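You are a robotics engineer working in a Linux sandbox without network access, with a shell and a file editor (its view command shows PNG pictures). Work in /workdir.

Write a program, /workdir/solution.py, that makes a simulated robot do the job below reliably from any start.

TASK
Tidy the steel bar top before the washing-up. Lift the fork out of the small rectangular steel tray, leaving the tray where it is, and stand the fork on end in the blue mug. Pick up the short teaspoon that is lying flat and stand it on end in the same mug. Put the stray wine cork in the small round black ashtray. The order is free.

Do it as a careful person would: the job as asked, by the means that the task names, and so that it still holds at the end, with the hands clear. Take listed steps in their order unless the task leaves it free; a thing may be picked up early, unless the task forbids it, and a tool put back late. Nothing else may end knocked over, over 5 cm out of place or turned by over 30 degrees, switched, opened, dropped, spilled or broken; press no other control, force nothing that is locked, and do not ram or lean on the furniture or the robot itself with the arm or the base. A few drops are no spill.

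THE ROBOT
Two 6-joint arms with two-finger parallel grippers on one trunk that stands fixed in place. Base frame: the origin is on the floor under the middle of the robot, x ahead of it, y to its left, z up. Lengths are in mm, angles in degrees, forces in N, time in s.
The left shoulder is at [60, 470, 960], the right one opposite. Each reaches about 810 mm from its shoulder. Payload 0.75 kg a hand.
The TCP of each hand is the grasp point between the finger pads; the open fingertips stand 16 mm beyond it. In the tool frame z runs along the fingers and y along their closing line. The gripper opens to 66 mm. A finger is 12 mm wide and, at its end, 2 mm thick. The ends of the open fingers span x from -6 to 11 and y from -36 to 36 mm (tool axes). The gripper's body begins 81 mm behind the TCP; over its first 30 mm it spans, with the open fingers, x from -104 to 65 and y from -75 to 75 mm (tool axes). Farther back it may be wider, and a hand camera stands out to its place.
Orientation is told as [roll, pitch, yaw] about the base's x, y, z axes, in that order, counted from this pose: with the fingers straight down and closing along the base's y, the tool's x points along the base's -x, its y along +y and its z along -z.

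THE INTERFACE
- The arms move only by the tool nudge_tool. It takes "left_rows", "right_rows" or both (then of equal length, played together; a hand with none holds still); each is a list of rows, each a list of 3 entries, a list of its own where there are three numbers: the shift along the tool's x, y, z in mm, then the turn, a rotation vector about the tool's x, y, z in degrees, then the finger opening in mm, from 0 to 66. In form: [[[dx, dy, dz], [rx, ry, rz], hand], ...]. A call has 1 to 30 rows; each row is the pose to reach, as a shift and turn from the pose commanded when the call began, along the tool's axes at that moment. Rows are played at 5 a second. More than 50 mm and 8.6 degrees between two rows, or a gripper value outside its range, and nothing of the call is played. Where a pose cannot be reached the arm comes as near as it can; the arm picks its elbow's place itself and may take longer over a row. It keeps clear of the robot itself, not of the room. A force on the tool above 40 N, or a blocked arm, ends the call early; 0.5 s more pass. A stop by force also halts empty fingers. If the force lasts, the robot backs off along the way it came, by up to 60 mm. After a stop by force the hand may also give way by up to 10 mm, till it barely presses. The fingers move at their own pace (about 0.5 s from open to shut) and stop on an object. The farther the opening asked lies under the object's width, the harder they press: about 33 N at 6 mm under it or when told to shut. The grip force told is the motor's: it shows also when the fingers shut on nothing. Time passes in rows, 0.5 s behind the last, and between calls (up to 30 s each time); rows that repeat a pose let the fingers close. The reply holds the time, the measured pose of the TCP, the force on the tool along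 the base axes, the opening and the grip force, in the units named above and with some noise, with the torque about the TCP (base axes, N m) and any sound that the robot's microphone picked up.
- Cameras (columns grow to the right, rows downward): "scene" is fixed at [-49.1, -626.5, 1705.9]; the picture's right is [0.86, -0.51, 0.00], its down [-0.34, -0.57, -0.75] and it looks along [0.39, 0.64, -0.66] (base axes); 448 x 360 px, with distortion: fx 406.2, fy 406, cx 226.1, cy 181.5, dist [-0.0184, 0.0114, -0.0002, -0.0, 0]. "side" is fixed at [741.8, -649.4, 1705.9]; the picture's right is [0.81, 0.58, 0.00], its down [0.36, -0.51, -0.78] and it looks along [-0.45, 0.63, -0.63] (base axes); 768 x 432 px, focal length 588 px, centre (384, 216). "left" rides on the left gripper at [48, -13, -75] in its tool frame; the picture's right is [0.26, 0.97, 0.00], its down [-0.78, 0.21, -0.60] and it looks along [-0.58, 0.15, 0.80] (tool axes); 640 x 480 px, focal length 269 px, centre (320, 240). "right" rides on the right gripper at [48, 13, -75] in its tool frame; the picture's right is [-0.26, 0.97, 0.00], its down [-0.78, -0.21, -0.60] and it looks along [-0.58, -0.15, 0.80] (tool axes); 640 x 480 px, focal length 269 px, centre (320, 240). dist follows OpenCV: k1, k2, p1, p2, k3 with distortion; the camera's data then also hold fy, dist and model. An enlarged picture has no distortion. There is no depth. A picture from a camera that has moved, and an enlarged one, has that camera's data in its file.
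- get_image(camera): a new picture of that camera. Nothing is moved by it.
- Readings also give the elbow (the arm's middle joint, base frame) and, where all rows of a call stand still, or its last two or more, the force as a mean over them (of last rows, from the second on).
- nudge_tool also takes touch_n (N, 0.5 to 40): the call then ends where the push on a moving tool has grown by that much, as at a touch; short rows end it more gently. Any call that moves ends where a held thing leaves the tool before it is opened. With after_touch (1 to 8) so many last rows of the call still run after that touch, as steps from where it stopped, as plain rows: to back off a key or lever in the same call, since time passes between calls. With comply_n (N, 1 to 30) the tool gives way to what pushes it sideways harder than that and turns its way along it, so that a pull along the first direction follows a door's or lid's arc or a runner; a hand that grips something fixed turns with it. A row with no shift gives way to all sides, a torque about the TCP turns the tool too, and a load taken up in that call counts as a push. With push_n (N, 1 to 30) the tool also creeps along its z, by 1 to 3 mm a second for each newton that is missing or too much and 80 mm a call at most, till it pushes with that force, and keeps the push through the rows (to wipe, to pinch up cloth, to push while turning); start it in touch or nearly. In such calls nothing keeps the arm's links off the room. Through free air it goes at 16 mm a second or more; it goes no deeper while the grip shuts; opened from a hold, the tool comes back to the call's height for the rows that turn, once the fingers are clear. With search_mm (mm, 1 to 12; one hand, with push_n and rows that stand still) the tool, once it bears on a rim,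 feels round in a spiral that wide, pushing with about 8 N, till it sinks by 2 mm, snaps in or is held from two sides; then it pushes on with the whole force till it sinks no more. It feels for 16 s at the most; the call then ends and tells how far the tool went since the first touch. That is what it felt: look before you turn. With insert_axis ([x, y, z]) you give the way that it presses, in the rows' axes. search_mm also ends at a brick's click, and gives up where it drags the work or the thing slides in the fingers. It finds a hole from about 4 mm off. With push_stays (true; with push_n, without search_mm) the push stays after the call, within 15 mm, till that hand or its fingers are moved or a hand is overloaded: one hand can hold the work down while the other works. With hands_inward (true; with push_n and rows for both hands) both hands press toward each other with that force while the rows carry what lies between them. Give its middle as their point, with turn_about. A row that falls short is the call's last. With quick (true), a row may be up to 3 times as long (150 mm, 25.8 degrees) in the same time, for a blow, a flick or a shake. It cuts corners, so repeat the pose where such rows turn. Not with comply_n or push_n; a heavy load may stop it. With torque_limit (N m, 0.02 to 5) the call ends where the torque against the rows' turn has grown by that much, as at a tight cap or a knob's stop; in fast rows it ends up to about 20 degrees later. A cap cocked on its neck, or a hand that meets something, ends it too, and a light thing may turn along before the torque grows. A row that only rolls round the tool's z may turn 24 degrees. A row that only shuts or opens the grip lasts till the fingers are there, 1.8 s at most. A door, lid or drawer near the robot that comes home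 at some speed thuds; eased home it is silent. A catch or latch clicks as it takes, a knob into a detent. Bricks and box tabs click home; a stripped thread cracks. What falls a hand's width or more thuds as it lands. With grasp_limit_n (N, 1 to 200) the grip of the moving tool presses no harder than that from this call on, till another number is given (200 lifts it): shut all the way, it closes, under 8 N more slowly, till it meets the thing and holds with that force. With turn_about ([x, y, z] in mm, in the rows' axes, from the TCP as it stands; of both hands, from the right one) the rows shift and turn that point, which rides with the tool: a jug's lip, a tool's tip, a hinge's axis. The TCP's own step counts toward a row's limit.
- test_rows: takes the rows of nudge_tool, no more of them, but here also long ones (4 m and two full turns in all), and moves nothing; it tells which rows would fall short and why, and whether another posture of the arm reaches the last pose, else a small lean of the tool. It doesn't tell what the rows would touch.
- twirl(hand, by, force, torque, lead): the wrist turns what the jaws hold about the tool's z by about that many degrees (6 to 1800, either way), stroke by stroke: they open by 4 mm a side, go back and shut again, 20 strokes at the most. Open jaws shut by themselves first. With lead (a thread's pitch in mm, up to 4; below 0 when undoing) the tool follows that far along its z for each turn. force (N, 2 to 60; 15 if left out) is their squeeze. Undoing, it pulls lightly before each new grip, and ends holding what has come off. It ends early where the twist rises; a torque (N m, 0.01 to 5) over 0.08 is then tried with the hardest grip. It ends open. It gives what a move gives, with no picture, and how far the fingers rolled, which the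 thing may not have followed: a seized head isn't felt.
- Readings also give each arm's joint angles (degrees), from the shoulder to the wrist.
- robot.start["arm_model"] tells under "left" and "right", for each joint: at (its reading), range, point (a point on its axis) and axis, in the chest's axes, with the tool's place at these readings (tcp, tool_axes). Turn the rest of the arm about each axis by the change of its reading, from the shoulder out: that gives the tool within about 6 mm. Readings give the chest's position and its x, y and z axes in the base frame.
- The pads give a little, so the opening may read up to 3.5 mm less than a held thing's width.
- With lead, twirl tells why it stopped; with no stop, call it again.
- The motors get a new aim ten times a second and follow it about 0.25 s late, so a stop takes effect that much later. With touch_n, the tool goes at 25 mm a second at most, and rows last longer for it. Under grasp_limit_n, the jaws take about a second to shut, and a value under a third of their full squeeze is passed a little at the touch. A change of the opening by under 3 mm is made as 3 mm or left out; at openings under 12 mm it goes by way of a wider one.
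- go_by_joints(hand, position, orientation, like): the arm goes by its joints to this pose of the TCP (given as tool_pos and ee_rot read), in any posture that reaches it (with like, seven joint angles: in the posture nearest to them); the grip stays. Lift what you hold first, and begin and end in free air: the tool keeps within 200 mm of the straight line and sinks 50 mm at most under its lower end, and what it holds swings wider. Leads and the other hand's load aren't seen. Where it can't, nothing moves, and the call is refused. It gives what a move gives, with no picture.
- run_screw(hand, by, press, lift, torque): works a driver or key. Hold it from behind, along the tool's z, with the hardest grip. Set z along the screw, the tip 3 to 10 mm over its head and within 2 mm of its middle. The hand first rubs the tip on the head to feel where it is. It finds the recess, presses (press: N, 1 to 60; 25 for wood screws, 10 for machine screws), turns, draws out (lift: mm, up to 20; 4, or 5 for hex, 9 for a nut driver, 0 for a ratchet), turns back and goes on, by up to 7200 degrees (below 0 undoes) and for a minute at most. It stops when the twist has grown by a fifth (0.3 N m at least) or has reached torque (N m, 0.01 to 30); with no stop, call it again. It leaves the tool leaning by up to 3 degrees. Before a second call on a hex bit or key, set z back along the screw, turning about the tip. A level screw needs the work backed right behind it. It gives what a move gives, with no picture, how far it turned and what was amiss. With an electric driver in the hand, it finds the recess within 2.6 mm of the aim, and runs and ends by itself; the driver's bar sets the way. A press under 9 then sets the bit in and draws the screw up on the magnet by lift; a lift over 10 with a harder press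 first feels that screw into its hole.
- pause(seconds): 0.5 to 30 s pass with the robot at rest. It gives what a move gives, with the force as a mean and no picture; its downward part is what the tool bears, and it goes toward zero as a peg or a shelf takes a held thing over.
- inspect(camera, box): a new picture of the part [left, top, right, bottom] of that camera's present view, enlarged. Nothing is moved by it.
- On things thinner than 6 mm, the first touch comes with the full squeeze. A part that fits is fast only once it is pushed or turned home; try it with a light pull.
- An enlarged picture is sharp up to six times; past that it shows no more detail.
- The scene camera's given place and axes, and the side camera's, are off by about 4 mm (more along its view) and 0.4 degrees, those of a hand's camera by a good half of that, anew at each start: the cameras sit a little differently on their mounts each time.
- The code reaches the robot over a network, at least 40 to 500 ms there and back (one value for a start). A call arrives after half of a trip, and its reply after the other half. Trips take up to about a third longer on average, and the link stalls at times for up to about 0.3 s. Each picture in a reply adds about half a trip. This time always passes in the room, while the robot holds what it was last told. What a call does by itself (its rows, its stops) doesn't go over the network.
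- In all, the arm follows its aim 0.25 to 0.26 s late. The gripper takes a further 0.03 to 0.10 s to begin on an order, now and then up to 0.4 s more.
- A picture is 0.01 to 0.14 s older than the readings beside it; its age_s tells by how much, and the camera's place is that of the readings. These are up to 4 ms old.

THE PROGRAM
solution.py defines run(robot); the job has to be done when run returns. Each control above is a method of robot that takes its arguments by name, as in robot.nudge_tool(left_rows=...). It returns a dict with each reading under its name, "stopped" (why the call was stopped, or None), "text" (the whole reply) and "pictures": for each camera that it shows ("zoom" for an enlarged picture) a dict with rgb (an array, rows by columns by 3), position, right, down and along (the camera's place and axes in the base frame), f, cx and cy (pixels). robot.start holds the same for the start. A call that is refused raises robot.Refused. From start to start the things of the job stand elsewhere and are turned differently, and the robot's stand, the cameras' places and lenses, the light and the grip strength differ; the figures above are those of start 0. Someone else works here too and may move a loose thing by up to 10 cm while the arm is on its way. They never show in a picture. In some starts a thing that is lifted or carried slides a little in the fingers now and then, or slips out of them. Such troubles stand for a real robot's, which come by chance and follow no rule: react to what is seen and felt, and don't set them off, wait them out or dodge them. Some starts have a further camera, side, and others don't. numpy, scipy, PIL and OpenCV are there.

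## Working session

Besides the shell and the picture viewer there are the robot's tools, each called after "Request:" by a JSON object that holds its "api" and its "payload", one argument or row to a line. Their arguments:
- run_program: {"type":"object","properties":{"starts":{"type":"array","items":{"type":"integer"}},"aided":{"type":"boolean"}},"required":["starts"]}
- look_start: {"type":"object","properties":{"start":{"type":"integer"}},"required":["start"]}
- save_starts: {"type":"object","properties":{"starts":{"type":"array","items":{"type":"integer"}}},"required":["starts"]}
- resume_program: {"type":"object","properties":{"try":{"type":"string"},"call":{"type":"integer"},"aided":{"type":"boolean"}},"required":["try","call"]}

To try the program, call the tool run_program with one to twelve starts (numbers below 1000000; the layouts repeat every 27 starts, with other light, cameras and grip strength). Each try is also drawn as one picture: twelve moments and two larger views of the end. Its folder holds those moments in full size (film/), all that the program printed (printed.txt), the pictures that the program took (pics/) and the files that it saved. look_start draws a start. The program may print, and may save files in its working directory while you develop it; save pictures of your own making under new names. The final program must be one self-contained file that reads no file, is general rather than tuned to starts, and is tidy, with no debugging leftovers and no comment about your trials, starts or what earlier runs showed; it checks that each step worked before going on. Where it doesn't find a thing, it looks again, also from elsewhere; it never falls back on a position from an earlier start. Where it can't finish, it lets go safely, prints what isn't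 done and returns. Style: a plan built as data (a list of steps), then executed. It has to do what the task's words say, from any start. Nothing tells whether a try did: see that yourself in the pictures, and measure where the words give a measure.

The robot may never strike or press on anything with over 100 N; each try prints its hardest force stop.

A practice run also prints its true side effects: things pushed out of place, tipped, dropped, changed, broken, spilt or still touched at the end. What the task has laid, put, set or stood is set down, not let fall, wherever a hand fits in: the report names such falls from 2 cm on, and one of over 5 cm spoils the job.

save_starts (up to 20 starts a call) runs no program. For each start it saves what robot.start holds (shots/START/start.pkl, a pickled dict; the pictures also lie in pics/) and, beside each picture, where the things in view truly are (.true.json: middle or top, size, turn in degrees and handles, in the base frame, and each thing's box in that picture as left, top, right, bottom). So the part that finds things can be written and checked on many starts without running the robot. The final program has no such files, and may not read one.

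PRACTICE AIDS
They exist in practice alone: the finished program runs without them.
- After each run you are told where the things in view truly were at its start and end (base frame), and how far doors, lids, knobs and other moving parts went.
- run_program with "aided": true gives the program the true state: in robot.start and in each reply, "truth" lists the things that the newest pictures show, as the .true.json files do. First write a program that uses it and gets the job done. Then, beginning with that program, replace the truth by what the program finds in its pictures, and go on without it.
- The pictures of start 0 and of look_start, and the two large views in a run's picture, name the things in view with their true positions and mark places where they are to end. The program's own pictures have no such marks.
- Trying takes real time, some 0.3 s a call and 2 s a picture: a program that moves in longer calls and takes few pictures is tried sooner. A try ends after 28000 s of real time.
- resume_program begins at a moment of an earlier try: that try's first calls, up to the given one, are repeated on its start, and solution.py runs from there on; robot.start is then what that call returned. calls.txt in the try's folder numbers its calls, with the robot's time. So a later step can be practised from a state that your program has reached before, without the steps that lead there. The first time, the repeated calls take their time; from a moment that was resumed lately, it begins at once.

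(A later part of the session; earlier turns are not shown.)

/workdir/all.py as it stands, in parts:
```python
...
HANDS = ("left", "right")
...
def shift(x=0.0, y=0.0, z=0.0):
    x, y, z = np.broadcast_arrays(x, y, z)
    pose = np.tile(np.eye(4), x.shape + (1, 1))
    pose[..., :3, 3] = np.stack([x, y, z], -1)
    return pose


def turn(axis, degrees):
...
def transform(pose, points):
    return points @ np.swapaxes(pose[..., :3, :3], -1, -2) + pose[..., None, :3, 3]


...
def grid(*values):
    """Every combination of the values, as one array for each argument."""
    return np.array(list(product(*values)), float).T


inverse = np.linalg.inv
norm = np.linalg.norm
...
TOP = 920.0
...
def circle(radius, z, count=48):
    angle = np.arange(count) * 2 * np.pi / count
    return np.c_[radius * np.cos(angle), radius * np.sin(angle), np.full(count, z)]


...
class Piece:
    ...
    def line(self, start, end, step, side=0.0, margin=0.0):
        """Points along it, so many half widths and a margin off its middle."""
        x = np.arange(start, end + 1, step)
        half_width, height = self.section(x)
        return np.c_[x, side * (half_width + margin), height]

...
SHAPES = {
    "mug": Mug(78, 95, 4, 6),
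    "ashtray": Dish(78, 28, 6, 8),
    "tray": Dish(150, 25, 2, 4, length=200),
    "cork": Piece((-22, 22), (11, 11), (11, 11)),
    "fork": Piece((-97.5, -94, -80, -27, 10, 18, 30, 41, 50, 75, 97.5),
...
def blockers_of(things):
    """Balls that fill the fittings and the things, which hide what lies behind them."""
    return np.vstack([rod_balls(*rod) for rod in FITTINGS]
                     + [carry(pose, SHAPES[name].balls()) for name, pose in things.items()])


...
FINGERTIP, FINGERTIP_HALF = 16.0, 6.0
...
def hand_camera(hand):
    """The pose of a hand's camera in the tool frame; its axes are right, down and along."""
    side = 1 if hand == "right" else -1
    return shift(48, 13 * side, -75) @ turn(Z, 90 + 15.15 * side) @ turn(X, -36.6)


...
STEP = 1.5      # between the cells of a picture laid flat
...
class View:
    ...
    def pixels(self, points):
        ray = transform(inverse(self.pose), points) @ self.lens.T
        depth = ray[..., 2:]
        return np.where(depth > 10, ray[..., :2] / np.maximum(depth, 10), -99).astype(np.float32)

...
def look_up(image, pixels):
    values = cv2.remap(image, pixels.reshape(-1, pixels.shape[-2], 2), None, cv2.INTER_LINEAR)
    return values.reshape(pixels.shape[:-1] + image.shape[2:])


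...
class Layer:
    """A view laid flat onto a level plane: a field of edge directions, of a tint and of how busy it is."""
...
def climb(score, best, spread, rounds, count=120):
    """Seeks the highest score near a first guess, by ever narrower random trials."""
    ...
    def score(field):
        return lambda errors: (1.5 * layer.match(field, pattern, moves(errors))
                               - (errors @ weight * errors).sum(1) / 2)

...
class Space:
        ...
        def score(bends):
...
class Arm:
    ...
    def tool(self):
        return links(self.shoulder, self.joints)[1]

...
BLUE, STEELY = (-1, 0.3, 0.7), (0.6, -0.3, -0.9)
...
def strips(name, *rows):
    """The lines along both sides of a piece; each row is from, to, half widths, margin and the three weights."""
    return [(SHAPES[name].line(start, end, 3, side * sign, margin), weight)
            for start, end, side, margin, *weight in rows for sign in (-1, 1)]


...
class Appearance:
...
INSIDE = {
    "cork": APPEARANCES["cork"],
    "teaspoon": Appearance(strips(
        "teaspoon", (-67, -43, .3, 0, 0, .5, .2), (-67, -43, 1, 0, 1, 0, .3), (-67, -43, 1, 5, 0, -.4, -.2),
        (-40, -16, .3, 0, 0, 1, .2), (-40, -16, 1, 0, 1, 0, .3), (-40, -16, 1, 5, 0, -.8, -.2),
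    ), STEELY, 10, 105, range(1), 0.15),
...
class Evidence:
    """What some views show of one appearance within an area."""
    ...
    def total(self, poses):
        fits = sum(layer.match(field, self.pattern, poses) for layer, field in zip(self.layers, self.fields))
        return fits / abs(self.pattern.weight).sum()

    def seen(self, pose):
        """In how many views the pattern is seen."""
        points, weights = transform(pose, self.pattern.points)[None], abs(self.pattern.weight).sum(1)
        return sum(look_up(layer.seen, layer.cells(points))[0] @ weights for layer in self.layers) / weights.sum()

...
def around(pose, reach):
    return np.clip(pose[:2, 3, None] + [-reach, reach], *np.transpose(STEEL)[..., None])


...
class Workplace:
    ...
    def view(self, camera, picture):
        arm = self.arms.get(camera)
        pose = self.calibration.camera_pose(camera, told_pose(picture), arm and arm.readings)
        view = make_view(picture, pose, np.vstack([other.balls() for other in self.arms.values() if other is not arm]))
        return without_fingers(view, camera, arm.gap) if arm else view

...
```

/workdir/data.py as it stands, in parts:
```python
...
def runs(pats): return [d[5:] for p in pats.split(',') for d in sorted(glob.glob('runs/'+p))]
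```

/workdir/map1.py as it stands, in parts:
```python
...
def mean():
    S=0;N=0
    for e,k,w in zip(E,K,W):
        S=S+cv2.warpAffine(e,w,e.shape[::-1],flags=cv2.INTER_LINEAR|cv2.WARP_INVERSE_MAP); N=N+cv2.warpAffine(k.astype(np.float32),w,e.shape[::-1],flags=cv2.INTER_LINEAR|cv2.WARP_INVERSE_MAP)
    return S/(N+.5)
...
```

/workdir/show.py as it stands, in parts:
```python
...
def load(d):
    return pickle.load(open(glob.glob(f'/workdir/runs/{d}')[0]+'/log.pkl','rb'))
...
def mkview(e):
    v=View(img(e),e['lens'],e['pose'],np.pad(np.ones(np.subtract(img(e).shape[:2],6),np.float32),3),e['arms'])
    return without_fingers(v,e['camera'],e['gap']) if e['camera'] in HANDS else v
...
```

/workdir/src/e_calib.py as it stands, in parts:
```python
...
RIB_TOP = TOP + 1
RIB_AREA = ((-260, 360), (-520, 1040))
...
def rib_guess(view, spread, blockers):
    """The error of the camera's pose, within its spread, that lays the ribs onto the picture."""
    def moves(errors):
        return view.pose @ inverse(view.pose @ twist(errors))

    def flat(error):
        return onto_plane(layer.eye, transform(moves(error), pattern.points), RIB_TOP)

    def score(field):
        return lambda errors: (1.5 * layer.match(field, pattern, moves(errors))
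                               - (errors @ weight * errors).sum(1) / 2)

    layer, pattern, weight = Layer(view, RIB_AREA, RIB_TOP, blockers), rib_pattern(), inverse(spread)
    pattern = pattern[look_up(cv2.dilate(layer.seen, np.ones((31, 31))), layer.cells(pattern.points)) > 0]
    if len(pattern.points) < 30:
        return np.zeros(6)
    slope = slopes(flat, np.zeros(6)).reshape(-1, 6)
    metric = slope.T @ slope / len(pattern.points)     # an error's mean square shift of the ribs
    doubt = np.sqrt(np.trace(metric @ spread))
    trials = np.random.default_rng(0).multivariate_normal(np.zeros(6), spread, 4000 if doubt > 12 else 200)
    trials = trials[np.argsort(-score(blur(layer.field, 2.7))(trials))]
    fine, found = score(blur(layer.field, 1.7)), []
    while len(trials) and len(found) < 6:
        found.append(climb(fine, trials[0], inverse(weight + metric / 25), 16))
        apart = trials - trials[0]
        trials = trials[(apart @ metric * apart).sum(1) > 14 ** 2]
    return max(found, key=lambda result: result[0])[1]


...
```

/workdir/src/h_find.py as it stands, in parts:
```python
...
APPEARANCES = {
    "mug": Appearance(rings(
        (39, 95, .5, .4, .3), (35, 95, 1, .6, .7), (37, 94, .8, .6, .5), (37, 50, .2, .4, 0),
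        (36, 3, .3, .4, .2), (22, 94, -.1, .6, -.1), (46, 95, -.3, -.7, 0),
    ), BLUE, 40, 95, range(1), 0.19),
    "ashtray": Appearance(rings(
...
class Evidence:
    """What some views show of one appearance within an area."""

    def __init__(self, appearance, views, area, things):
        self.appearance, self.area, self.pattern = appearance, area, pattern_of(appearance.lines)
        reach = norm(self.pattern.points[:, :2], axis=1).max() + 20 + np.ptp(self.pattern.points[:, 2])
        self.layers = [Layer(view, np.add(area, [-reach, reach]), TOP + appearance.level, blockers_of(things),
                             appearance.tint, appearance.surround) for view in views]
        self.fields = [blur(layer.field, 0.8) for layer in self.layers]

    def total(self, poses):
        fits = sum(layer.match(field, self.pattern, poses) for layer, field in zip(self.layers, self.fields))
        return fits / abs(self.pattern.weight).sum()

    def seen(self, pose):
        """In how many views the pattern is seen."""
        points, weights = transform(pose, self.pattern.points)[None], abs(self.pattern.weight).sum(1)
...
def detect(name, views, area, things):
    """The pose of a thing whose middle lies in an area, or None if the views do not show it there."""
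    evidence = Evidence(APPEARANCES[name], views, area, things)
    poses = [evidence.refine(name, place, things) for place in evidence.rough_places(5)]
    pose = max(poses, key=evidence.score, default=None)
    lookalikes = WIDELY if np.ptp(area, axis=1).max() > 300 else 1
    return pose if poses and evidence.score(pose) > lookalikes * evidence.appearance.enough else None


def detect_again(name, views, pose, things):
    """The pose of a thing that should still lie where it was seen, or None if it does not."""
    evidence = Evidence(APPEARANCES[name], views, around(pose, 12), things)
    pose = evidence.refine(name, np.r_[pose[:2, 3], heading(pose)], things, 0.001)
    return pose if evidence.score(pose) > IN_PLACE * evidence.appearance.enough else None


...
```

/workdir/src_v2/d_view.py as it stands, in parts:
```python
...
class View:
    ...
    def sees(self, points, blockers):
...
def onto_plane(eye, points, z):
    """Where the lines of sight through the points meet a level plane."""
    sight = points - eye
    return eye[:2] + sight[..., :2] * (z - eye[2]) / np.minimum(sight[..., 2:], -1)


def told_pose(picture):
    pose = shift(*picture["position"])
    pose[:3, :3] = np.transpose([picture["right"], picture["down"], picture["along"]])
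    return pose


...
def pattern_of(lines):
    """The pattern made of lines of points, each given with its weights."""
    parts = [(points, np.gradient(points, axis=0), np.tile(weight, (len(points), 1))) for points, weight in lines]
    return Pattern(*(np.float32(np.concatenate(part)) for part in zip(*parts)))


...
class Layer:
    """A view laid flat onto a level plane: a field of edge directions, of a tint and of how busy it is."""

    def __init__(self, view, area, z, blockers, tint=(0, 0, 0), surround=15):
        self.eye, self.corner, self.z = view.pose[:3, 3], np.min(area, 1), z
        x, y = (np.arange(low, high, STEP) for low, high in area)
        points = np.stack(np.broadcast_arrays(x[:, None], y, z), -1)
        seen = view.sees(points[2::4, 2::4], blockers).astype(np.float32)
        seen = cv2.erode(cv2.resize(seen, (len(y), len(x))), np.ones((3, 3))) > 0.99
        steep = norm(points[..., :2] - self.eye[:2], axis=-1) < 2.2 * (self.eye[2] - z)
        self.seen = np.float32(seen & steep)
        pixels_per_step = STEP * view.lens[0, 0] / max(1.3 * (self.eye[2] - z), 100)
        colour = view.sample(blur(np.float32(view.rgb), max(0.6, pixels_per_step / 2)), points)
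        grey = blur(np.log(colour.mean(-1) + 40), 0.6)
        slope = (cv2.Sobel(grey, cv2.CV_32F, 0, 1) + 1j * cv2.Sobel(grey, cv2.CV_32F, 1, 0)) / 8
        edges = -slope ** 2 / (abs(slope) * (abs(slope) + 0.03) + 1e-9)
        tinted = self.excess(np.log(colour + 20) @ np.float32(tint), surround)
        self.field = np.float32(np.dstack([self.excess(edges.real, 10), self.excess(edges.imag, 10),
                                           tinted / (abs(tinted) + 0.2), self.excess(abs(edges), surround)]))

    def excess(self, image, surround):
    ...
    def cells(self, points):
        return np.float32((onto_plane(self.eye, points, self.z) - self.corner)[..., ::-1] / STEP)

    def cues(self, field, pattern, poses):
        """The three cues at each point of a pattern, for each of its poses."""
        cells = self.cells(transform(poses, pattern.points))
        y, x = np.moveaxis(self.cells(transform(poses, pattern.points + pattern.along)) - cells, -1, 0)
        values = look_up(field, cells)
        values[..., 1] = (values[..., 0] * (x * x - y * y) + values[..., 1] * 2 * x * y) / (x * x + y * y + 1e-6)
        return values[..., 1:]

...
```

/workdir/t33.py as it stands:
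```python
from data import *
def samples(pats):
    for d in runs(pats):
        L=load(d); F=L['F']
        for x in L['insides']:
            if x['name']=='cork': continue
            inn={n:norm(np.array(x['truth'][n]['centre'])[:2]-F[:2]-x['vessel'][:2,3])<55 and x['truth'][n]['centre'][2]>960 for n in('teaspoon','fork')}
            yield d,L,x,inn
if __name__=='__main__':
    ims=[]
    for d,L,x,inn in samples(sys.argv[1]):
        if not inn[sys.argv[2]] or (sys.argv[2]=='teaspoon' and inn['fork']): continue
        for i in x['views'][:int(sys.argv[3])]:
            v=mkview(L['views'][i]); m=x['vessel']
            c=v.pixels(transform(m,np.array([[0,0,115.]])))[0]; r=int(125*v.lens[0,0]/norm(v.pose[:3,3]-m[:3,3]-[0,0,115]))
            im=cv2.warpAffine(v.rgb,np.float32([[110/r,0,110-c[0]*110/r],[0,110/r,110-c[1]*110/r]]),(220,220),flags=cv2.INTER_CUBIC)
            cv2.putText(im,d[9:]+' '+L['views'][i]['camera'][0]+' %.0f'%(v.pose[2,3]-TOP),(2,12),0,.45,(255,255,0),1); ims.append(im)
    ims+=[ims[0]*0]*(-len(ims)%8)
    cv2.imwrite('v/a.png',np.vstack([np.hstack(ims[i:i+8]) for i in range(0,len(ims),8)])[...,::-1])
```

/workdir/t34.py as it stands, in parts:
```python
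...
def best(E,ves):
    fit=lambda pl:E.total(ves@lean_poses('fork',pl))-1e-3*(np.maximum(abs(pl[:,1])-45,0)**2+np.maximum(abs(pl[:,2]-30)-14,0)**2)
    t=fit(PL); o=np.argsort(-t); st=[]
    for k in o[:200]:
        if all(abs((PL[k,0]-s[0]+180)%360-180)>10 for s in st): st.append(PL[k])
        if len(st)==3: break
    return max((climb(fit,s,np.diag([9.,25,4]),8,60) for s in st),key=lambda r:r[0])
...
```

View /workdir/v/a.png

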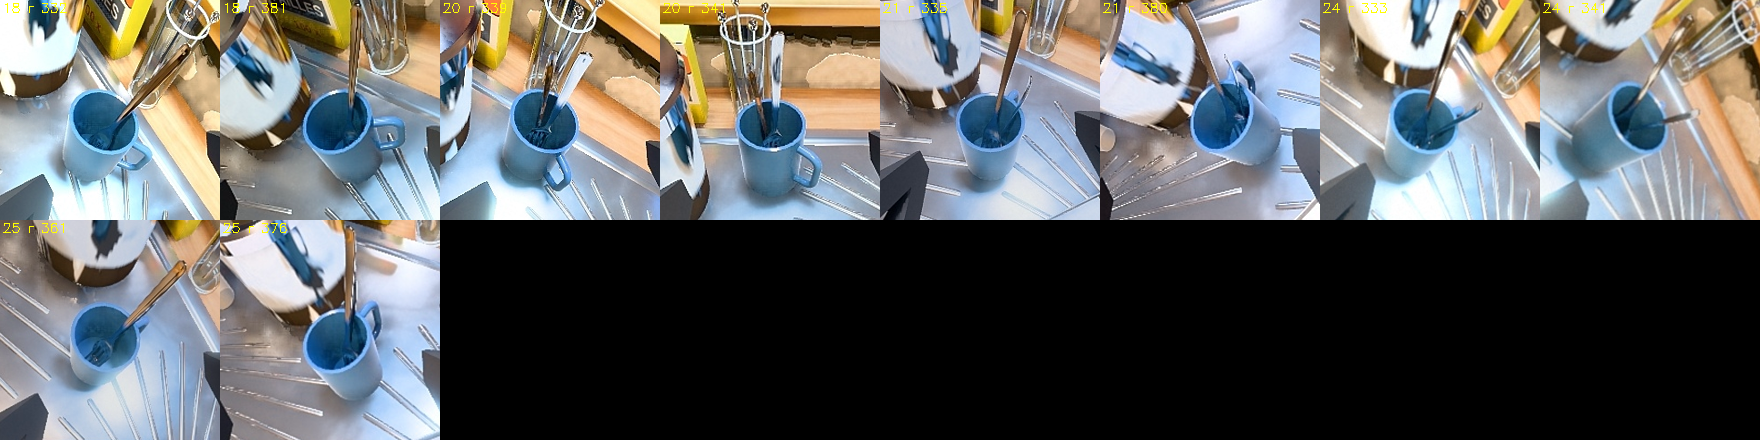

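```bash
cd /workdir && cat > t37.py <<'E'
from t33 import *
name='fork'
def lean_poses(name,place,swing,lean):
    dish,piece=SHAPES['mug'],SHAPES[name]
    within=(dish.height-dish.floor)/np.cos(np.radians(np.minimum(lean,36)))
    rim=turn(Z,place)@shift(dish.width/2-dish.wall-2,0,dish.height)
    return rim@turn(Z,swing)@turn(Y,lean+90)@shift(within-piece.along[-1],0,-6)
G=grid(range(0,360,3),range(-45,46,15),range(16,45,4)).T
AS={'init':INSIDE['fork'],
 'outer':Appearance(strips('fork',(-94,-40,1,0,1,0,0),(-94,-40,1,5,-.3,0,0),(-94,-40,.3,0,0,.3,0)),STEELY,10,135,range(1),.15),
 'edge':Appearance(strips('fork',(-94,-10,1,0,1,0,0),(-94,-10,1,5,-.3,0,0)),STEELY,10,135,range(1),.15),
 'edge0':Appearance(strips('fork',(-94,-10,1,0,1,0,0)),STEELY,10,135,range(1),.15),
 'end':Appearance(strips('fork',(-94,-10,1,0,1,0,0),(-130,-104,1,3,-1,0,0)),STEELY,10,135,range(1),.15),
 }
def one(d):
    out=[]; prev=None
    for d,L,x,inn in samples(d):
        ids=[i for i in x['views'] if L['views'][i]['camera']!='side']; sets=[ids]
        if prev and prev[0]==inn: sets.append(prev[1][:1]+ids)
        prev=inn,ids
        for ids in sets:
            r={}
            for k,A in AS.items():
                E=Evidence(A,[mkview(L['views'][i]) for i in ids],around(x['vessel'],60),x['things'])
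                f=lambda g:E.total(x['vessel']@lean_poses(name,*np.clip(g,[-99,-50,14],[999,50,46]).T))
                t=f(G); best=max((climb(f,G[j],np.diag([3,6,2])**2,5,40) for j in np.argsort(-t)[:12:3]),key=lambda a:a[0])
                P=x['vessel']@lean_poses(name,*best[1]); tc=np.array(x['truth'][name]['centre'])-L['F']+[2,1.3,0]
                r[k]=(E.score(P),norm((P@shift(0,0,8))[:2,3]-tc[:2]))
            out.append((d[9:],len(ids),inn['fork'],inn['teaspoon'],r))
    return out
R=sum(Pool(2).map(one,runs(sys.argv[1])),[])
for k in AS:
  for n in (2,3):
    print(k,n,'pos',' '.join('%.2f(%.0f)'%r[4][k] for r in sorted((r for r in R if r[1]==n and r[2]),key=lambda r:r[4][k][0])))
    print('     neg',' '.join('%.2f'%r[4][k][0] for r in sorted((r for r in R if r[1]==n and not r[2]),key=lambda r:-r[4][k][0])[:10]))
E
time python t37.py '010*,011*'
```

```text
init 2 pos 0.13(38) 0.15(44) 0.16(24) 0.17(7) 0.19(13) 0.19(38) 0.20(14) 0.21(2) 0.27(5) 0.32(4) 0.32(2) 0.34(4)
     neg 0.30 0.28 0.25 0.24 0.24 0.22 0.22 0.20 0.18 0.18
init 3 pos 0.14(30) 0.19(2) 0.19(14) 0.22(14) 0.33(3) 0.36(4)
     neg 0.27 0.23 0.22 0.18 0.15 0.14 0.14 0.14 0.12 0.11
outer 2 pos 0.17(31) 0.17(52) 0.18(14) 0.21(15) 0.21(15) 0.23(15) 0.25(2) 0.25(30) 0.29(42) 0.35(3) 0.36(2) 0.40(3)
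     neg 0.28 0.26 0.25 0.24 0.23 0.23 0.22 0.21 0.21 0.21
outer 3 pos 0.17(29) 0.19(15) 0.22(4) 0.23(15) 0.36(4) 0.41(3)
     neg 0.21 0.18 0.17 0.15 0.14 0.14 0.14 0.13 0.10 0.08
edge 2 pos 0.13(39) 0.18(22) 0.19(25) 0.21(6) 0.22(46) 0.25(7) 0.26(24) 0.26(42) 0.27(52) 0.30(2) 0.31(37) 0.31(2)
     neg 0.28 0.28 0.27 0.26 0.26 0.26 0.25 0.25 0.25 0.24
edge 3 pos 0.16(35) 0.19(55) 0.22(3) 0.23(45) 0.30(3) 0.31(3)
     neg 0.26 0.25 0.23 0.22 0.22 0.21 0.21 0.20 0.19 0.18
edge0 2 pos 0.31(24) 0.32(30) 0.32(25) 0.33(46) 0.35(2) 0.35(44) 0.40(3) 0.40(7) 0.41(32) 0.42(42) 0.44(51) 0.47(42)
     neg 0.42 0.41 0.40 0.40 0.36 0.36 0.36 0.35 0.35 0.34
edge0 3 pos 0.27(35) 0.31(43) 0.34(55) 0.37(45) 0.38(4) 0.42(56)
     neg 0.38 0.35 0.34 0.33 0.30 0.29 0.29 0.28 0.28 0.22
end 2 pos 0.25(25) 0.25(25) 0.28(44) 0.29(2) 0.30(55) 0.32(7) 0.32(32) 0.34(40) 0.34(1) 0.36(48) 0.38(45) 0.38(7)
     neg 0.37 0.36 0.34 0.34 0.34 0.32 0.32 0.30 0.30 0.30
end 3 pos 0.23(35) 0.26(55) 0.28(45) 0.32(56) 0.33(54) 0.33(4)
     neg 0.34 0.30 0.29 0.29 0.27 0.26 0.23 0.23 0.23 0.22
real	0m37.170s
user	0m59.668s
sys	0m5.056s
```

```bash
cd /workdir && cat > t38.py <<'E'
from t33 import *
name='fork'
def lean_poses(name,place,swing,lean):
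    dish,piece=SHAPES['mug'],SHAPES[name]
    within=(dish.height-dish.floor)/np.cos(np.radians(np.minimum(lean,36)))
    rim=turn(Z,place)@shift(dish.width/2-dish.wall-2,0,dish.height)
    return rim@turn(Z,swing)@turn(Y,lean+90)@shift(within-piece.along[-1],0,-6)
G=grid(range(0,360,3),range(-45,46,15),range(16,45,4)).T
A=Appearance(strips('fork',(-94,-40,1,0,1,0,0),(-94,-40,1,5,-.3,0,0),(-94,-40,.3,0,0,.3,0)),STEELY,10,135,range(1),.15)
ims=[]
for d,L,x,inn in samples(sys.argv[1]):
    if not inn['fork']: continue
    ids=x['views'][:2]; V=[mkview(L['views'][i]) for i in ids]
    E=Evidence(A,V,around(x['vessel'],60),x['things'])
    f=lambda g:E.total(x['vessel']@lean_poses(name,*np.clip(g,[-99,-50,14],[999,50,46]).T))
    t=f(G); best=max((climb(f,G[j],np.diag([3,6,2])**2,5,40) for j in np.argsort(-t)[:12:3]),key=lambda a:a[0])
    P=x['vessel']@lean_poses(name,*best[1]); tr=x['truth'][name]; tc=np.array(tr['centre'])-L['F']+[2,1.3,0]
    print(d,best[1].round(),transform(inverse(x['vessel']),tc[None])[0].round(),tr['size'],np.round(E.layers[0].seen.mean(),2))
    v=V[0]; m=x['vessel']; im=v.rgb.copy()
    for s in(-1,1):
        for p in v.pixels(transform(P,SHAPES[name].line(-94,95,10,s))): cv2.circle(im,tuple(int(a) for a in p),1,(255,0,0),-1)
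    cv2.circle(im,tuple(int(a) for a in v.pixels(tc[None])[0]),3,(0,255,0),-1)
    for p in v.pixels(transform(m,circle(39,95,24))): cv2.circle(im,tuple(int(a) for a in p),1,(255,255,0),-1)
    c=v.pixels(transform(m,np.array([[0,0,125.]])))[0]; r=int(135*v.lens[0,0]/norm(v.pose[:3,3]-m[:3,3]-[0,0,115])); S=160
    ims.append(cv2.warpAffine(im,np.float32([[S/r,0,S-c[0]*S/r],[0,S/r,S-c[1]*S/r]]),(2*S,2*S),flags=cv2.INTER_CUBIC))
ims+=[ims[0]*0]*(-len(ims)%6)
cv2.imwrite('v/a.png',np.vstack([np.hstack(ims[i:i+6]) for i in range(0,len(ims),6)])[...,::-1])
E
python t38.py '010*,011*'
```

```text
010_start18 [60. -9. 36.] [15. 22. 87.] [195.0, 25.0, 22.0] 0.62
010_start18 [326. -38.  30.] [16. 22. 87.] [195.0, 25.0, 22.0] 0.5
011_start18 [ 62. -47.  19.] [17. 15. 91.] [195.0, 25.0, 22.0] 0.62
011_start18 [358. -44.  46.] [17. 15. 91.] [195.0, 25.0, 22.0] 0.75
011_start20 [142. -17.  47.] [  6.   1. 104.] [195.0, 25.0, 22.0] 0.61
011_start20 [287.  37.  35.] [  6.   1. 104.] [195.0, 25.0, 22.0] 0.66
011_start21 [ 10. -11.  35.] [27.  3. 88.] [195.0, 25.0, 22.0] 0.71
011_start21 [ 10. -10.  36.] [27.  3. 88.] [195.0, 25.0, 22.0] 0.58
011_start24 [42.  4. 38.] [19. 16. 87.] [195.0, 25.0, 22.0] 0.62
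011_start24 [201. -35.  44.] [19. 17. 87.] [195.0, 25.0, 22.0] 0.71
011_start25 [ 10. -17.  17.] [21.  1. 90.] [195.0, 25.0, 22.0] 0.61
011_start25 [ 10. -29.  18.] [22.  0. 90.] [195.0, 25.0, 22.0] 0.75
```

View /workdir/v/a.png

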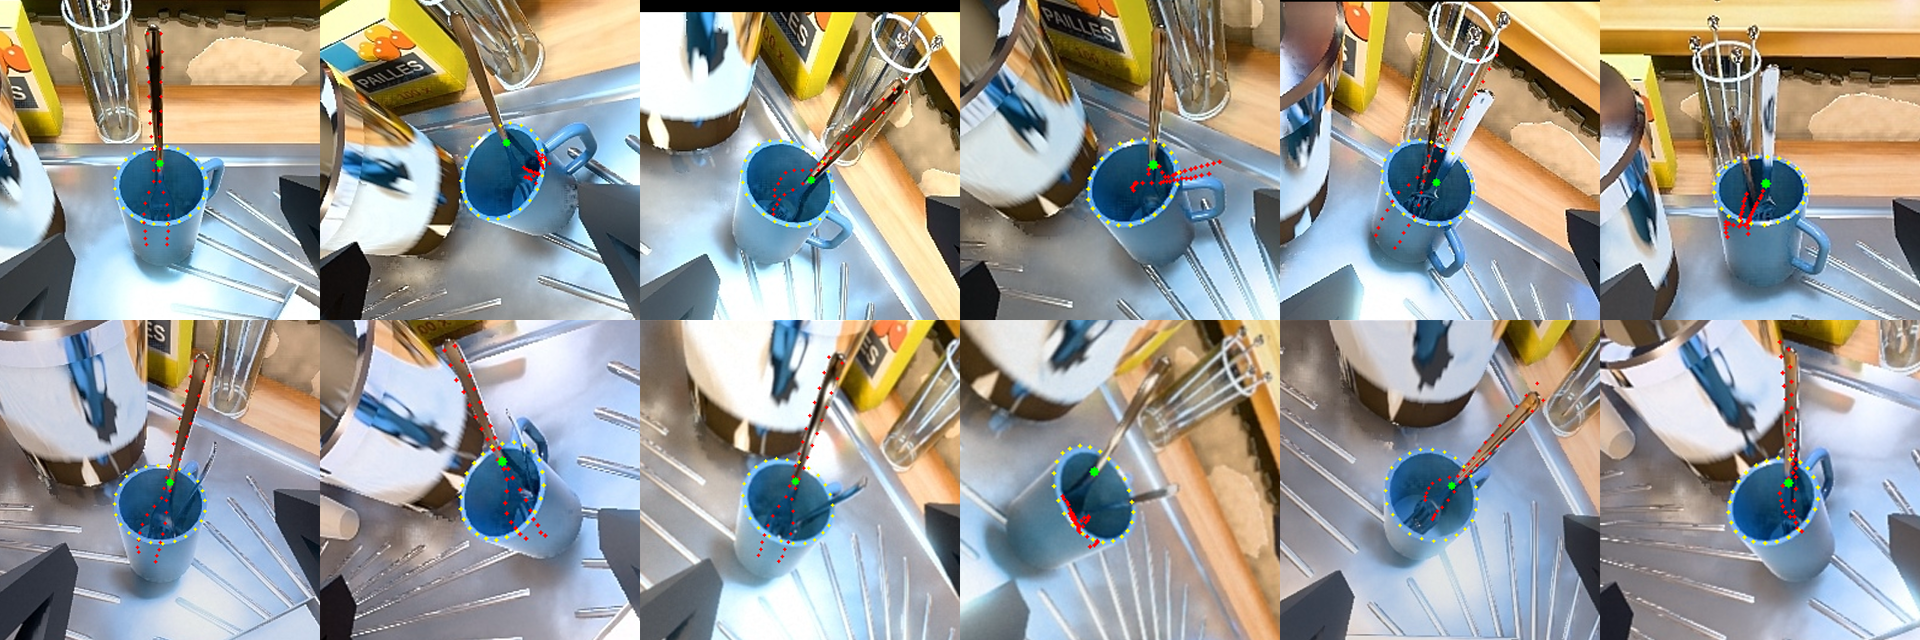

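```bash
cd /workdir && cat > patch1.py <<'E'
def _cues(self, field, pattern, poses):
    cells = self.cells(transform(poses, pattern.points))
    y, x = np.moveaxis(self.cells(transform(poses, pattern.points + pattern.along)) - cells, -1, 0)
    values = look_up(field, cells)
    values[..., 1] = (values[..., 0] * (x * x - y * y) + values[..., 1] * 2 * x * y) / (x * x + y * y + 1e-6)
    return values[..., 1:]*np.minimum(np.hypot(x,y)*STEP/norm(pattern.along,axis=1),1)[...,None]
Layer.cues=_cues
E
sed -i 's/^name=.fork.$/name="fork"; exec(open("patch1.py").read())/' t37.py t38.py && python t37.py '010*,011*' && python t38.py '010*,011*'
```

```text
init 2 pos 0.11(41) 0.11(4) 0.12(40) 0.14(9) 0.15(14) 0.16(2) 0.17(14) 0.18(13) 0.22(4) 0.29(1) 0.32(4) 0.34(4)
     neg 0.14 0.14 0.13 0.13 0.12 0.12 0.12 0.11 0.11 0.11
init 3 pos 0.12(41) 0.16(2) 0.17(14) 0.21(14) 0.30(2) 0.36(4)
     neg 0.16 0.14 0.13 0.13 0.13 0.12 0.12 0.11 0.11 0.10
outer 2 pos 0.12(9) 0.14(30) 0.15(30) 0.15(2) 0.17(15) 0.17(5) 0.18(14) 0.20(15) 0.23(5) 0.31(2) 0.36(2) 0.40(3)
     neg 0.18 0.16 0.16 0.14 0.14 0.14 0.14 0.14 0.13 0.13
outer 3 pos 0.16(14) 0.17(30) 0.18(2) 0.23(15) 0.33(4) 0.41(3)
     neg 0.14 0.14 0.14 0.12 0.11 0.10 0.10 0.09 0.09 0.09
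edge 2 pos 0.11(7) 0.12(14) 0.13(15) 0.13(34) 0.14(34) 0.15(13) 0.15(3) 0.18(2) 0.23(5) 0.24(1) 0.27(2) 0.31(2)
     neg 0.16 0.15 0.15 0.15 0.14 0.14 0.14 0.14 0.14 0.13
edge 3 pos 0.13(8) 0.14(38) 0.16(15) 0.19(2) 0.28(2) 0.30(3)
     neg 0.18 0.17 0.16 0.15 0.14 0.14 0.13 0.13 0.13 0.11
edge0 2 pos 0.15(16) 0.16(14) 0.19(4) 0.20(16) 0.20(13) 0.21(35) 0.21(35) 0.22(2) 0.29(5) 0.31(2) 0.32(6) 0.40(2)
     neg 0.21 0.21 0.19 0.18 0.18 0.18 0.18 0.18 0.17 0.17
edge0 3 pos 0.17(8) 0.21(35) 0.22(14) 0.23(3) 0.33(3) 0.39(4)
     neg 0.21 0.21 0.20 0.18 0.17 0.17 0.17 0.16 0.16 0.15
end 2 pos 0.13(10) 0.14(30) 0.14(7) 0.16(12) 0.18(35) 0.18(1) 0.18(35) 0.18(16) 0.24(5) 0.25(1) 0.28(5) 0.34(1)
     neg 0.17 0.17 0.16 0.16 0.15 0.14 0.14 0.14 0.14 0.14
end 3 pos 0.14(14) 0.17(2) 0.18(35) 0.19(15) 0.29(3) 0.32(2)
     neg 0.18 0.17 0.16 0.16 0.14 0.14 0.14 0.14 0.14 0.03
010_start18 [59. -7. 36.] [15. 22. 87.] [195.0, 25.0, 22.0] 0.62
010_start18 [ 63. -14.  36.] [16. 22. 87.] [195.0, 25.0, 22.0] 0.5
011_start18 [ 61. -41.  19.] [17. 15. 91.] [195.0, 25.0, 22.0] 0.62
011_start18 [59.  2. 36.] [17. 15. 91.] [195.0, 25.0, 22.0] 0.75
011_start20 [140. -13.  46.] [  6.   1. 104.] [195.0, 25.0, 22.0] 0.61
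011_start20 [138. -10.  47.] [  6.   1. 104.] [195.0, 25.0, 22.0] 0.66
011_start21 [ 10. -11.  35.] [27.  3. 88.] [195.0, 25.0, 22.0] 0.71
011_start21 [ 10. -10.  36.] [27.  3. 88.] [195.0, 25.0, 22.0] 0.58
011_start24 [ 48. -10.  38.] [19. 16. 87.] [195.0, 25.0, 22.0] 0.62
011_start24 [39.  4. 39.] [19. 17. 87.] [195.0, 25.0, 22.0] 0.71
011_start25 [  9. -17.  17.] [21.  1. 90.] [195.0, 25.0, 22.0] 0.61
011_start25 [  8. -25.  18.] [22.  0. 90.] [195.0, 25.0, 22.0] 0.75
```

View /workdir/v/a.png

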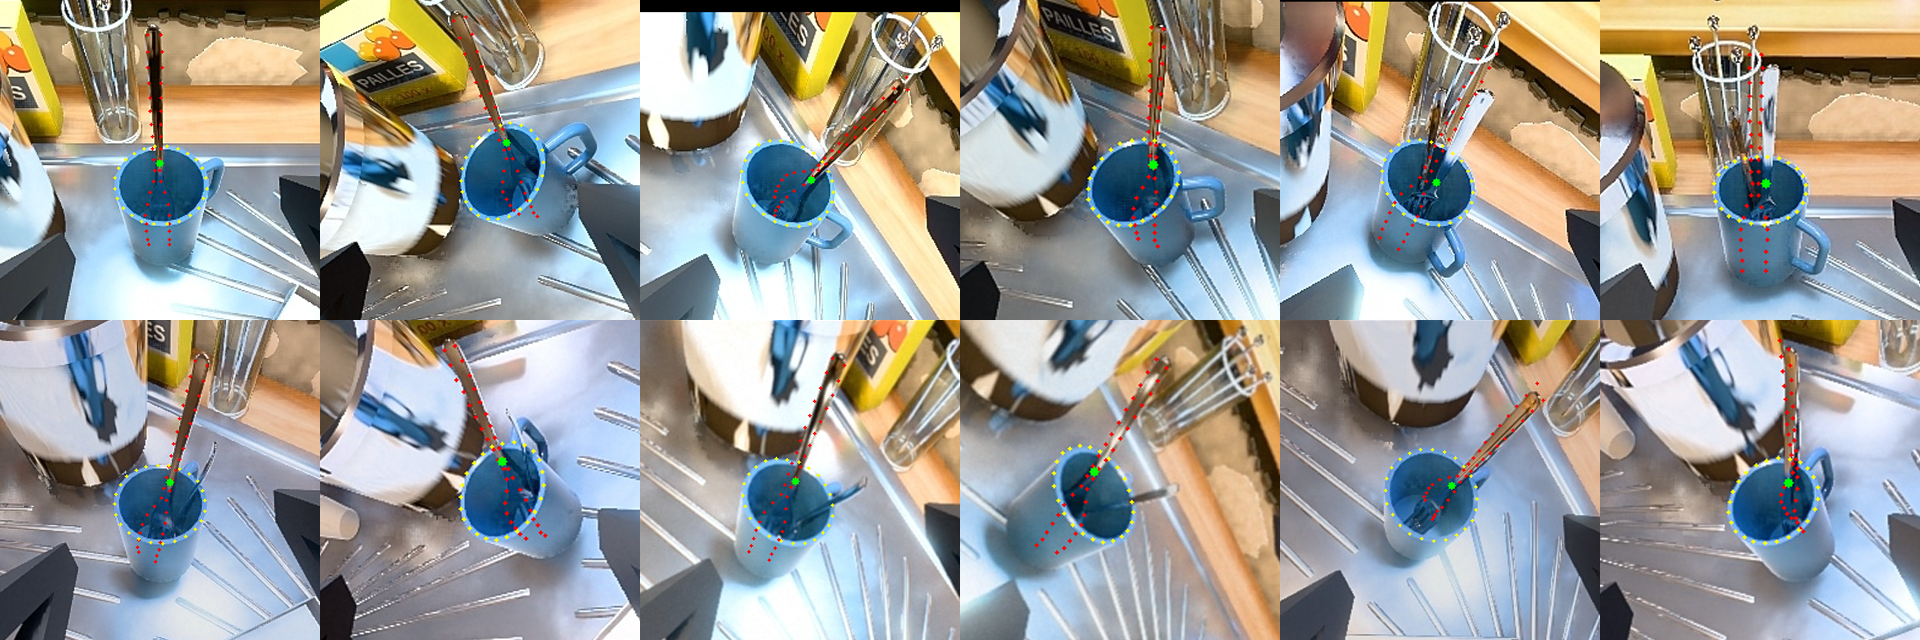

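```bash
cd /workdir && cp -r src src_v3 && python - <<'E'
import re
p='src/d_view.py'; s=open(p).read()
s=s.replace('''    """A view laid flat onto a level plane: a field of edge directions, of a tint and of how busy it is."""

    def __init__(self, view, area, z, blockers, tint=(0, 0, 0), surround=15):
        self.eye, self.corner, self.z = view.pose[:3, 3], np.min(area, 1), z
        x, y = (np.arange(low, high, STEP) for low, high in area)
        points = np.stack(np.broadcast_arrays(x[:, None], y, z), -1)
        seen = view.sees(points[2::4, 2::4], blockers).astype(np.float32)
        seen = cv2.erode(cv2.resize(seen, (len(y), len(x))), np.ones((3, 3))) > 0.99
        steep = norm(points[..., :2] - self.eye[:2], axis=-1) < 2.2 * (self.eye[2] - z)
        self.seen = np.float32(seen & steep)
        pixels_per_step = STEP * view.lens[0, 0] / max(1.3 * (self.eye[2] - z), 100)
''','''    """A view laid onto the xy plane of a pose: a field of edge directions, of a tint and of how busy it is."""

    def __init__(self, view, area, plane, blockers, tint=(0, 0, 0), surround=15):
        self.into, self.corner = inverse(plane), np.min(area, 1)
        self.eye = (self.into @ view.pose)[:3, 3]
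        x, y = (np.arange(low, high, STEP) for low, high in area)
        points = np.stack(np.broadcast_arrays(x[:, None], y, 0), -1)
        steep = norm(points[..., :2] - self.eye[:2], axis=-1) < 2.2 * self.eye[2]
        points = transform(plane, points)
        seen = view.sees(points[2::4, 2::4], blockers).astype(np.float32)
        seen = cv2.erode(cv2.resize(seen, (len(y), len(x))), np.ones((3, 3))) > 0.99
        self.seen = np.float32(seen & steep)
        pixels_per_step = STEP * view.lens[0, 0] / max(1.3 * self.eye[2], 100)
''')
s=s.replace('''        return np.float32((onto_plane(self.eye, points, self.z) - self.corner)[..., ::-1] / STEP)
''','''        return np.float32((onto_plane(self.eye, transform(self.into, points), 0) - self.corner)[..., ::-1] / STEP)
''')
s=s.replace('''        """The three cues at each point of a pattern, for each of its poses."""''','''        """The three cues at each point of a pattern, for each of its poses; foreshortened parts count less."""''')
s=s.replace('''        return values[..., 1:]
''','''        return values[..., 1:] * np.minimum(1.3 * STEP * np.hypot(x, y) / norm(pattern.along, axis=1), 1)[..., None]
''')
s=s.replace('''def told_pose(picture):''','''def plane_facing(view, point):
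    """The pose of a plane through a point, square to the line of sight."""
    x, y, z = view.pose[:3, 3] - point
    return shift(*point) @ turn(Z, np.degrees(np.arctan2(y, x))) @ turn(Y, np.degrees(np.arctan2(np.hypot(x, y), z)))


def told_pose(picture):''')
open(p,'w').write(s)
p='src/e_calib.py'; s=open(p).read()
s=s.replace("return onto_plane(layer.eye, transform(moves(error), pattern.points), RIB_TOP)","return onto_plane(view.pose[:3, 3], transform(moves(error), pattern.points), RIB_TOP)")
s=s.replace("Layer(view, RIB_AREA, RIB_TOP, blockers)","Layer(view, RIB_AREA, shift(z=RIB_TOP), blockers)")
open(p,'w').write(s)
p='src/h_find.py'; s=open(p).read()
s=s.replace('''    """What some views show of one appearance within an area."""

    def __init__(self, appearance, views, area, things):
        self.appearance, self.area, self.pattern = appearance, area, pattern_of(appearance.lines)
        reach = norm(self.pattern.points[:, :2], axis=1).max() + 20 + np.ptp(self.pattern.points[:, 2])
        self.layers = [Layer(view, np.add(area, [-reach, reach]), TOP + appearance.level, blockers_of(things),
                             appearance.tint, appearance.surround) for view in views]
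''','''    """What some views show of one appearance, in an area of the top or else round a point in the air."""

    def __init__(self, appearance, views, things, area=((0, 0), (0, 0)), point=None):
        self.appearance, self.area, self.pattern = appearance, area, pattern_of(appearance.lines)
        reach = norm(self.pattern.points[:, :2], axis=1).max() + 20 + np.ptp(self.pattern.points[:, 2])
        planes = [shift(z=TOP + appearance.level) if point is None else plane_facing(view, point) for view in views]
        self.layers = [Layer(view, np.add(area, [-reach, reach]), plane, blockers_of(things),
                             appearance.tint, appearance.surround) for view, plane in zip(views, planes)]
''')
s=s.replace("Evidence(APPEARANCES[name], views, area, things)","Evidence(APPEARANCES[name], views, things, area)")
s=s.replace("Evidence(APPEARANCES[name], views, around(pose, 12), things)","Evidence(APPEARANCES[name], views, things, around(pose, 12))")
open(p,'w').write(s)
E
cat lib.py show.py | head -60; grep -n "Layer(\|Evidence(" src/*.py
```

```text
import glob,pickle,time,sys,os
os.environ.setdefault('OMP_NUM_THREADS','1'); os.environ.setdefault('OPENBLAS_NUM_THREADS','1')
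exec(compile(''.join(open(f).read() for f in sorted(glob.glob('/workdir/src/*.py'))),'/workdir/all.py','exec'))
open('/workdir/all.py','w').write(''.join(open(f).read() for f in sorted(glob.glob('/workdir/src/*.py'))))
from mont import mont
import lay
np.set_printoptions(suppress=True,linewidth=170,precision=1)
NM={'table bin':'bin','sleeve of plastic cups':'cups','mug':'mug','ashtray':'ashtray','sausage tray':'tray','wine cork':'cork','teaspoon':'teaspoon','fork':'fork'}
def truth_pose(t,F):
    c=np.array(t['centre'])-F; p=shift(c[0],c[1],t['foot_top_z'][0])@turn(Z,t['yaw'])
    return p@shift(-18) if t['name']=='mug' else p
def layout(i):
    T=lay.things(f'/workdir/shots/{i}'); F=np.array(T['fork']['centre'])*[1,1,0]
    th={NM[k]:truth_pose(t,F) for k,t in T.items() if k in NM}
    th.setdefault('bin',shift(195,335,920)); th.setdefault('tray',shift(0,0,920)@turn(Z,145)); return F,th
def own(h,q):
    s=-1 if h=='left' else 1
    return np.array([s*q[0],q[1],q[3],s*q[4],q[5],s*q[6]])
from lib import *
def load(d):
    return pickle.load(open(glob.glob(f'/workdir/runs/{d}')[0]+'/log.pkl','rb'))
def img(e): return cv2.imdecode(e['jpg'],1)
def mkview(e):
    v=View(img(e),e['lens'],e['pose'],np.pad(np.ones(np.subtract(img(e).shape[:2],6),np.float32),3),e['arms'])
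    return without_fingers(v,e['camera'],e['gap']) if e['camera'] in HANDS else v
if __name__=='__main__':
    L=load(sys.argv[1]); F=L.get('F',np.zeros(3))
    for i,c in enumerate(L['calls']):
        if len(sys.argv)>2 and not any(w in c['phase'] for w in sys.argv[2:]): continue
        if c['steps'] is None: print(i+1,c['phase'],c['name'],c['args']); continue
        h,steps,j0,sl=c['steps']; cal=Calibration(); cal.state=c['state']; r=c['reply']
        q=own(h,r[h+'_joint angles'])+cal.joint_errors(h); T=links(cal.shoulder(h),q)[1]; W=links(cal.shoulder(h),steps[-1])[1]
        n=c['phase'].split()[-1]; t=c['truth'].get(n)
        print(i+1,c['phase'][:10],h[0],len(steps),'tcp',T[:3,3],'err',(T-W)[:3,3],'F',np.round(r[h+'_contact_force']),'gap',r[h+'_finger_gap'],r['stopped'] or '',t and (np.array(t['centre'])-F,t['yaw'],t['tilt']) or '')
def rebuild(L,n):
    """the Workplace as it was after call n"""
    class R: pass
    R.start=dict(L['start'],pictures=pickle.load(open('/workdir/shots/0/start.pkl','rb'))['pictures'])
    W=Workplace(R); c=L['calls'][n-1]; W.calibration.state=c['state'].copy(); W.calibration.fits=dict.fromkeys(W.calibration.fits,3)
    for k in L['calls'][:n]:
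        if 'left_finger_gap' in k['reply']:
            for a in W.arms.values(): a.note(k['reply'])
    for h,a in W.arms.items(): a.load=c['load'][h]
    W.things=dict([v for v in L['views'] if v['call']<=n][-1]['things'])
    return W
src/e_calib.py:36:    layer, pattern, weight = Layer(view, RIB_AREA, shift(z=RIB_TOP), blockers), rib_pattern(), inverse(spread)
src/h_find.py:87:        self.layers = [Layer(view, np.add(area, [-reach, reach]), plane, blockers_of(things),
src/h_find.py:136:    evidence = Evidence(APPEARANCES[name], views, things, area)
src/h_find.py:145:    evidence = Evidence(APPEARANCES[name], views, things, around(pose, 12))
src/h_find.py:152:    evidence = Evidence(INSIDE[name], views, around(vessel, 60), things)
```

```bash
cd /workdir && cat > t39.py <<'E'
from data import *
name=sys.argv[2]
def held_poses(load):
    angle,slide=grid(range(-36,37,2),range(-16,17,2))
    pinch=shift(z=FINGERTIP-8)
    return angle,slide,pinch@turn(Y,angle)@inverse(pinch)@load@shift(slide)
def one(d):
    L=load(d); V=L['views']; out=[]; F=L['F']-[2,1.3,0]
    for e in V:
        if not(e['camera'] in HANDS and e['load'] and e['load'][0]==name and e['phase'].startswith(('carry','lower'))): continue
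        ids=[e['n']]+[k for k in (e['n']+1,e['n']+2) if k<len(V) and V[k]['camera'] not in HANDS and V[k]['phase']==e['phase']]
        if len(sys.argv)>3: ids=ids[:int(sys.argv[3])]
        views=[mkview(V[i]) for i in ids]; tool=views[0].pose@inverse(hand_camera(e['camera'])); P0=tool@e['load'][1]
        a,s,P=held_poses(e['load'][1]); P=tool@P
        oth={k:p for k,p in e['things'].items() if k!=name}
        E=Evidence(APPEARANCES[name],views,oth,point=(P0@shift(SHAPES[name].along[-1]/2))[:3,3])
        t=E.total(P)-(a**2+s**2)*1e-4; k=t.argmax()
        tr=e['truth'][name]; tc=np.array(tr['centre'])-F; cz=11 if name=='fork' else 8
        dist=norm((P@shift(0,0,cz))[:,:3,3]-tc,axis=1)
        tilt=np.degrees(np.arccos(P[:,2,2])); j=(dist**2+(tilt-tr['tilt'])**2).argmin(); j0=np.flatnonzero((a==0)&(s==0))[0]
        sg=np.sign(e['load'][1][0,0])
        lab=f"{d[1:3]} {d[9:]} head{sg:+.0f} fit {a[k]:+.0f},{s[k]:+.0f} true {a[j]:+.0f},{s[j]:+.0f} (res {dist[j]:.0f},{tilt[j]-tr['tilt']:.0f}) score {E.score(P[k]):.2f} nominal {E.score(P[j0]):.2f} seen {E.seen(P[k]):.1f} n{len(ids)} tiperr {norm(((P[k]-P[j])@shift(SHAPES[name].along[-1]))[:3,3]):.0f}"
        ims=[]
        for v in views[:2]:
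            im=v.rgb.copy(); S=SHAPES[name]; c=v.pixels((P0@shift(S.along[-1]*.4))[None,:3,3])[0]; r=int(min(130*v.lens[0,0]/norm(v.pose[:3,3]-P0[:3,3]),190)); Z_=120
            M=np.float32([[Z_/r,0,Z_-c[0]*Z_/r],[0,Z_/r,Z_-c[1]*Z_/r]]); im=cv2.warpAffine(im,M,(2*Z_,2*Z_),flags=cv2.INTER_AREA)
            for sd in(-1,1):
                for p in v.pixels(transform(P[k],S.line(S.along[0],S.along[-1],12,sd))): cv2.circle(im,tuple(int(x) for x in M@[*p,1]),1,(255,0,0),-1)
            cv2.putText(im,d[1:3]+' '+d[9:],(2,12),0,.45,(255,255,0),1); ims.append(im)
        out.append((lab,(ims+[ims[0]*0])[:2]))
    return out
R=sum(Pool(2).map(one,runs(sys.argv[1])),[]); ims=[]
for lab,im in R: print(lab); ims+=im
ims+=[ims[0]*0]*(-len(ims)%8)
cv2.imwrite('v/a.png',np.vstack([np.hstack(ims[i:i+8]) for i in range(0,len(ims),8)])[...,::-1])
E
python t39.py '009*,010*,011*' fork
```

```text
09 10 head-1 fit +10,+10 true +2,+6 (res 2,-0) score 0.06 nominal -0.01 seen 0.6 n3 tiperr 22
09 10 head-1 fit +0,-2 true +0,+6 (res 2,0) score 0.00 nominal 0.00 seen 0.0 n3 tiperr 8
09 11 head-1 fit +10,+8 true +2,+8 (res 4,3) score 0.07 nominal 0.00 seen 0.7 n3 tiperr 21
09 11 head-1 fit +2,+0 true +0,+8 (res 3,2) score 0.03 nominal 0.03 seen 0.1 n3 tiperr 10
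09 12 head-1 fit +12,+6 true +0,+4 (res 2,1) score 0.04 nominal 0.00 seen 0.9 n3 tiperr 30
09 12 head-1 fit +0,+2 true -6,+2 (res 1,-1) score 0.03 nominal 0.03 seen 0.2 n3 tiperr 15
09 14 head-1 fit +0,+0 true +0,-4 (res 3,-1) score 0.03 nominal 0.03 seen 0.9 n3 tiperr 4
09 14 head-1 fit +2,+0 true +0,-6 (res 3,0) score 0.03 nominal 0.03 seen 0.1 n3 tiperr 7
09 16 head-1 fit -4,+4 true +2,-6 (res 4,-1) score 0.12 nominal 0.10 seen 0.7 n3 tiperr 18
09 16 head-1 fit +0,-2 true +2,-4 (res 3,-1) score 0.02 nominal 0.01 seen 0.1 n3 tiperr 5
09 17 head-1 fit -2,+0 true +0,+4 (res 1,-0) score 0.07 nominal 0.04 seen 1.0 n3 tiperr 6
09 17 head-1 fit +0,-2 true +0,+4 (res 1,0) score 0.04 nominal 0.04 seen 0.1 n3 tiperr 6
09 9 head-1 fit +2,+4 true +2,+4 (res 2,1) score 0.08 nominal 0.02 seen 1.3 n3 tiperr 0
09 9 head-1 fit +2,+0 true +0,+4 (res 3,1) score 0.01 nominal 0.01 seen 0.1 n3 tiperr 7
10 18 head-1 fit +8,+0 true +10,-4 (res 3,2) score 0.04 nominal -0.01 seen 1.0 n3 tiperr 6
11 18 head-1 fit +8,+2 true +8,-4 (res 4,1) score 0.03 nominal -0.00 seen 1.0 n3 tiperr 6
11 20 head+1 fit -4,-4 true +0,+2 (res 4,-0) score 0.06 nominal 0.04 seen 1.1 n3 tiperr 12
11 21 head-1 fit +4,+4 true +4,-4 (res 4,2) score 0.02 nominal 0.02 seen 0.9 n3 tiperr 8
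11 23 head-1 fit +2,+0 true +0,-4 (res 3,-1) score 0.03 nominal 0.01 seen 0.5 n3 tiperr 6
11 24 head-1 fit +4,+4 true +0,+2 (res 6,0) score 0.03 nominal -0.01 seen 1.1 n3 tiperr 10
11 25 head-1 fit -2,+2 true -2,-4 (res 2,-2) score 0.02 nominal 0.01 seen 0.3 n3 tiperr 6
```

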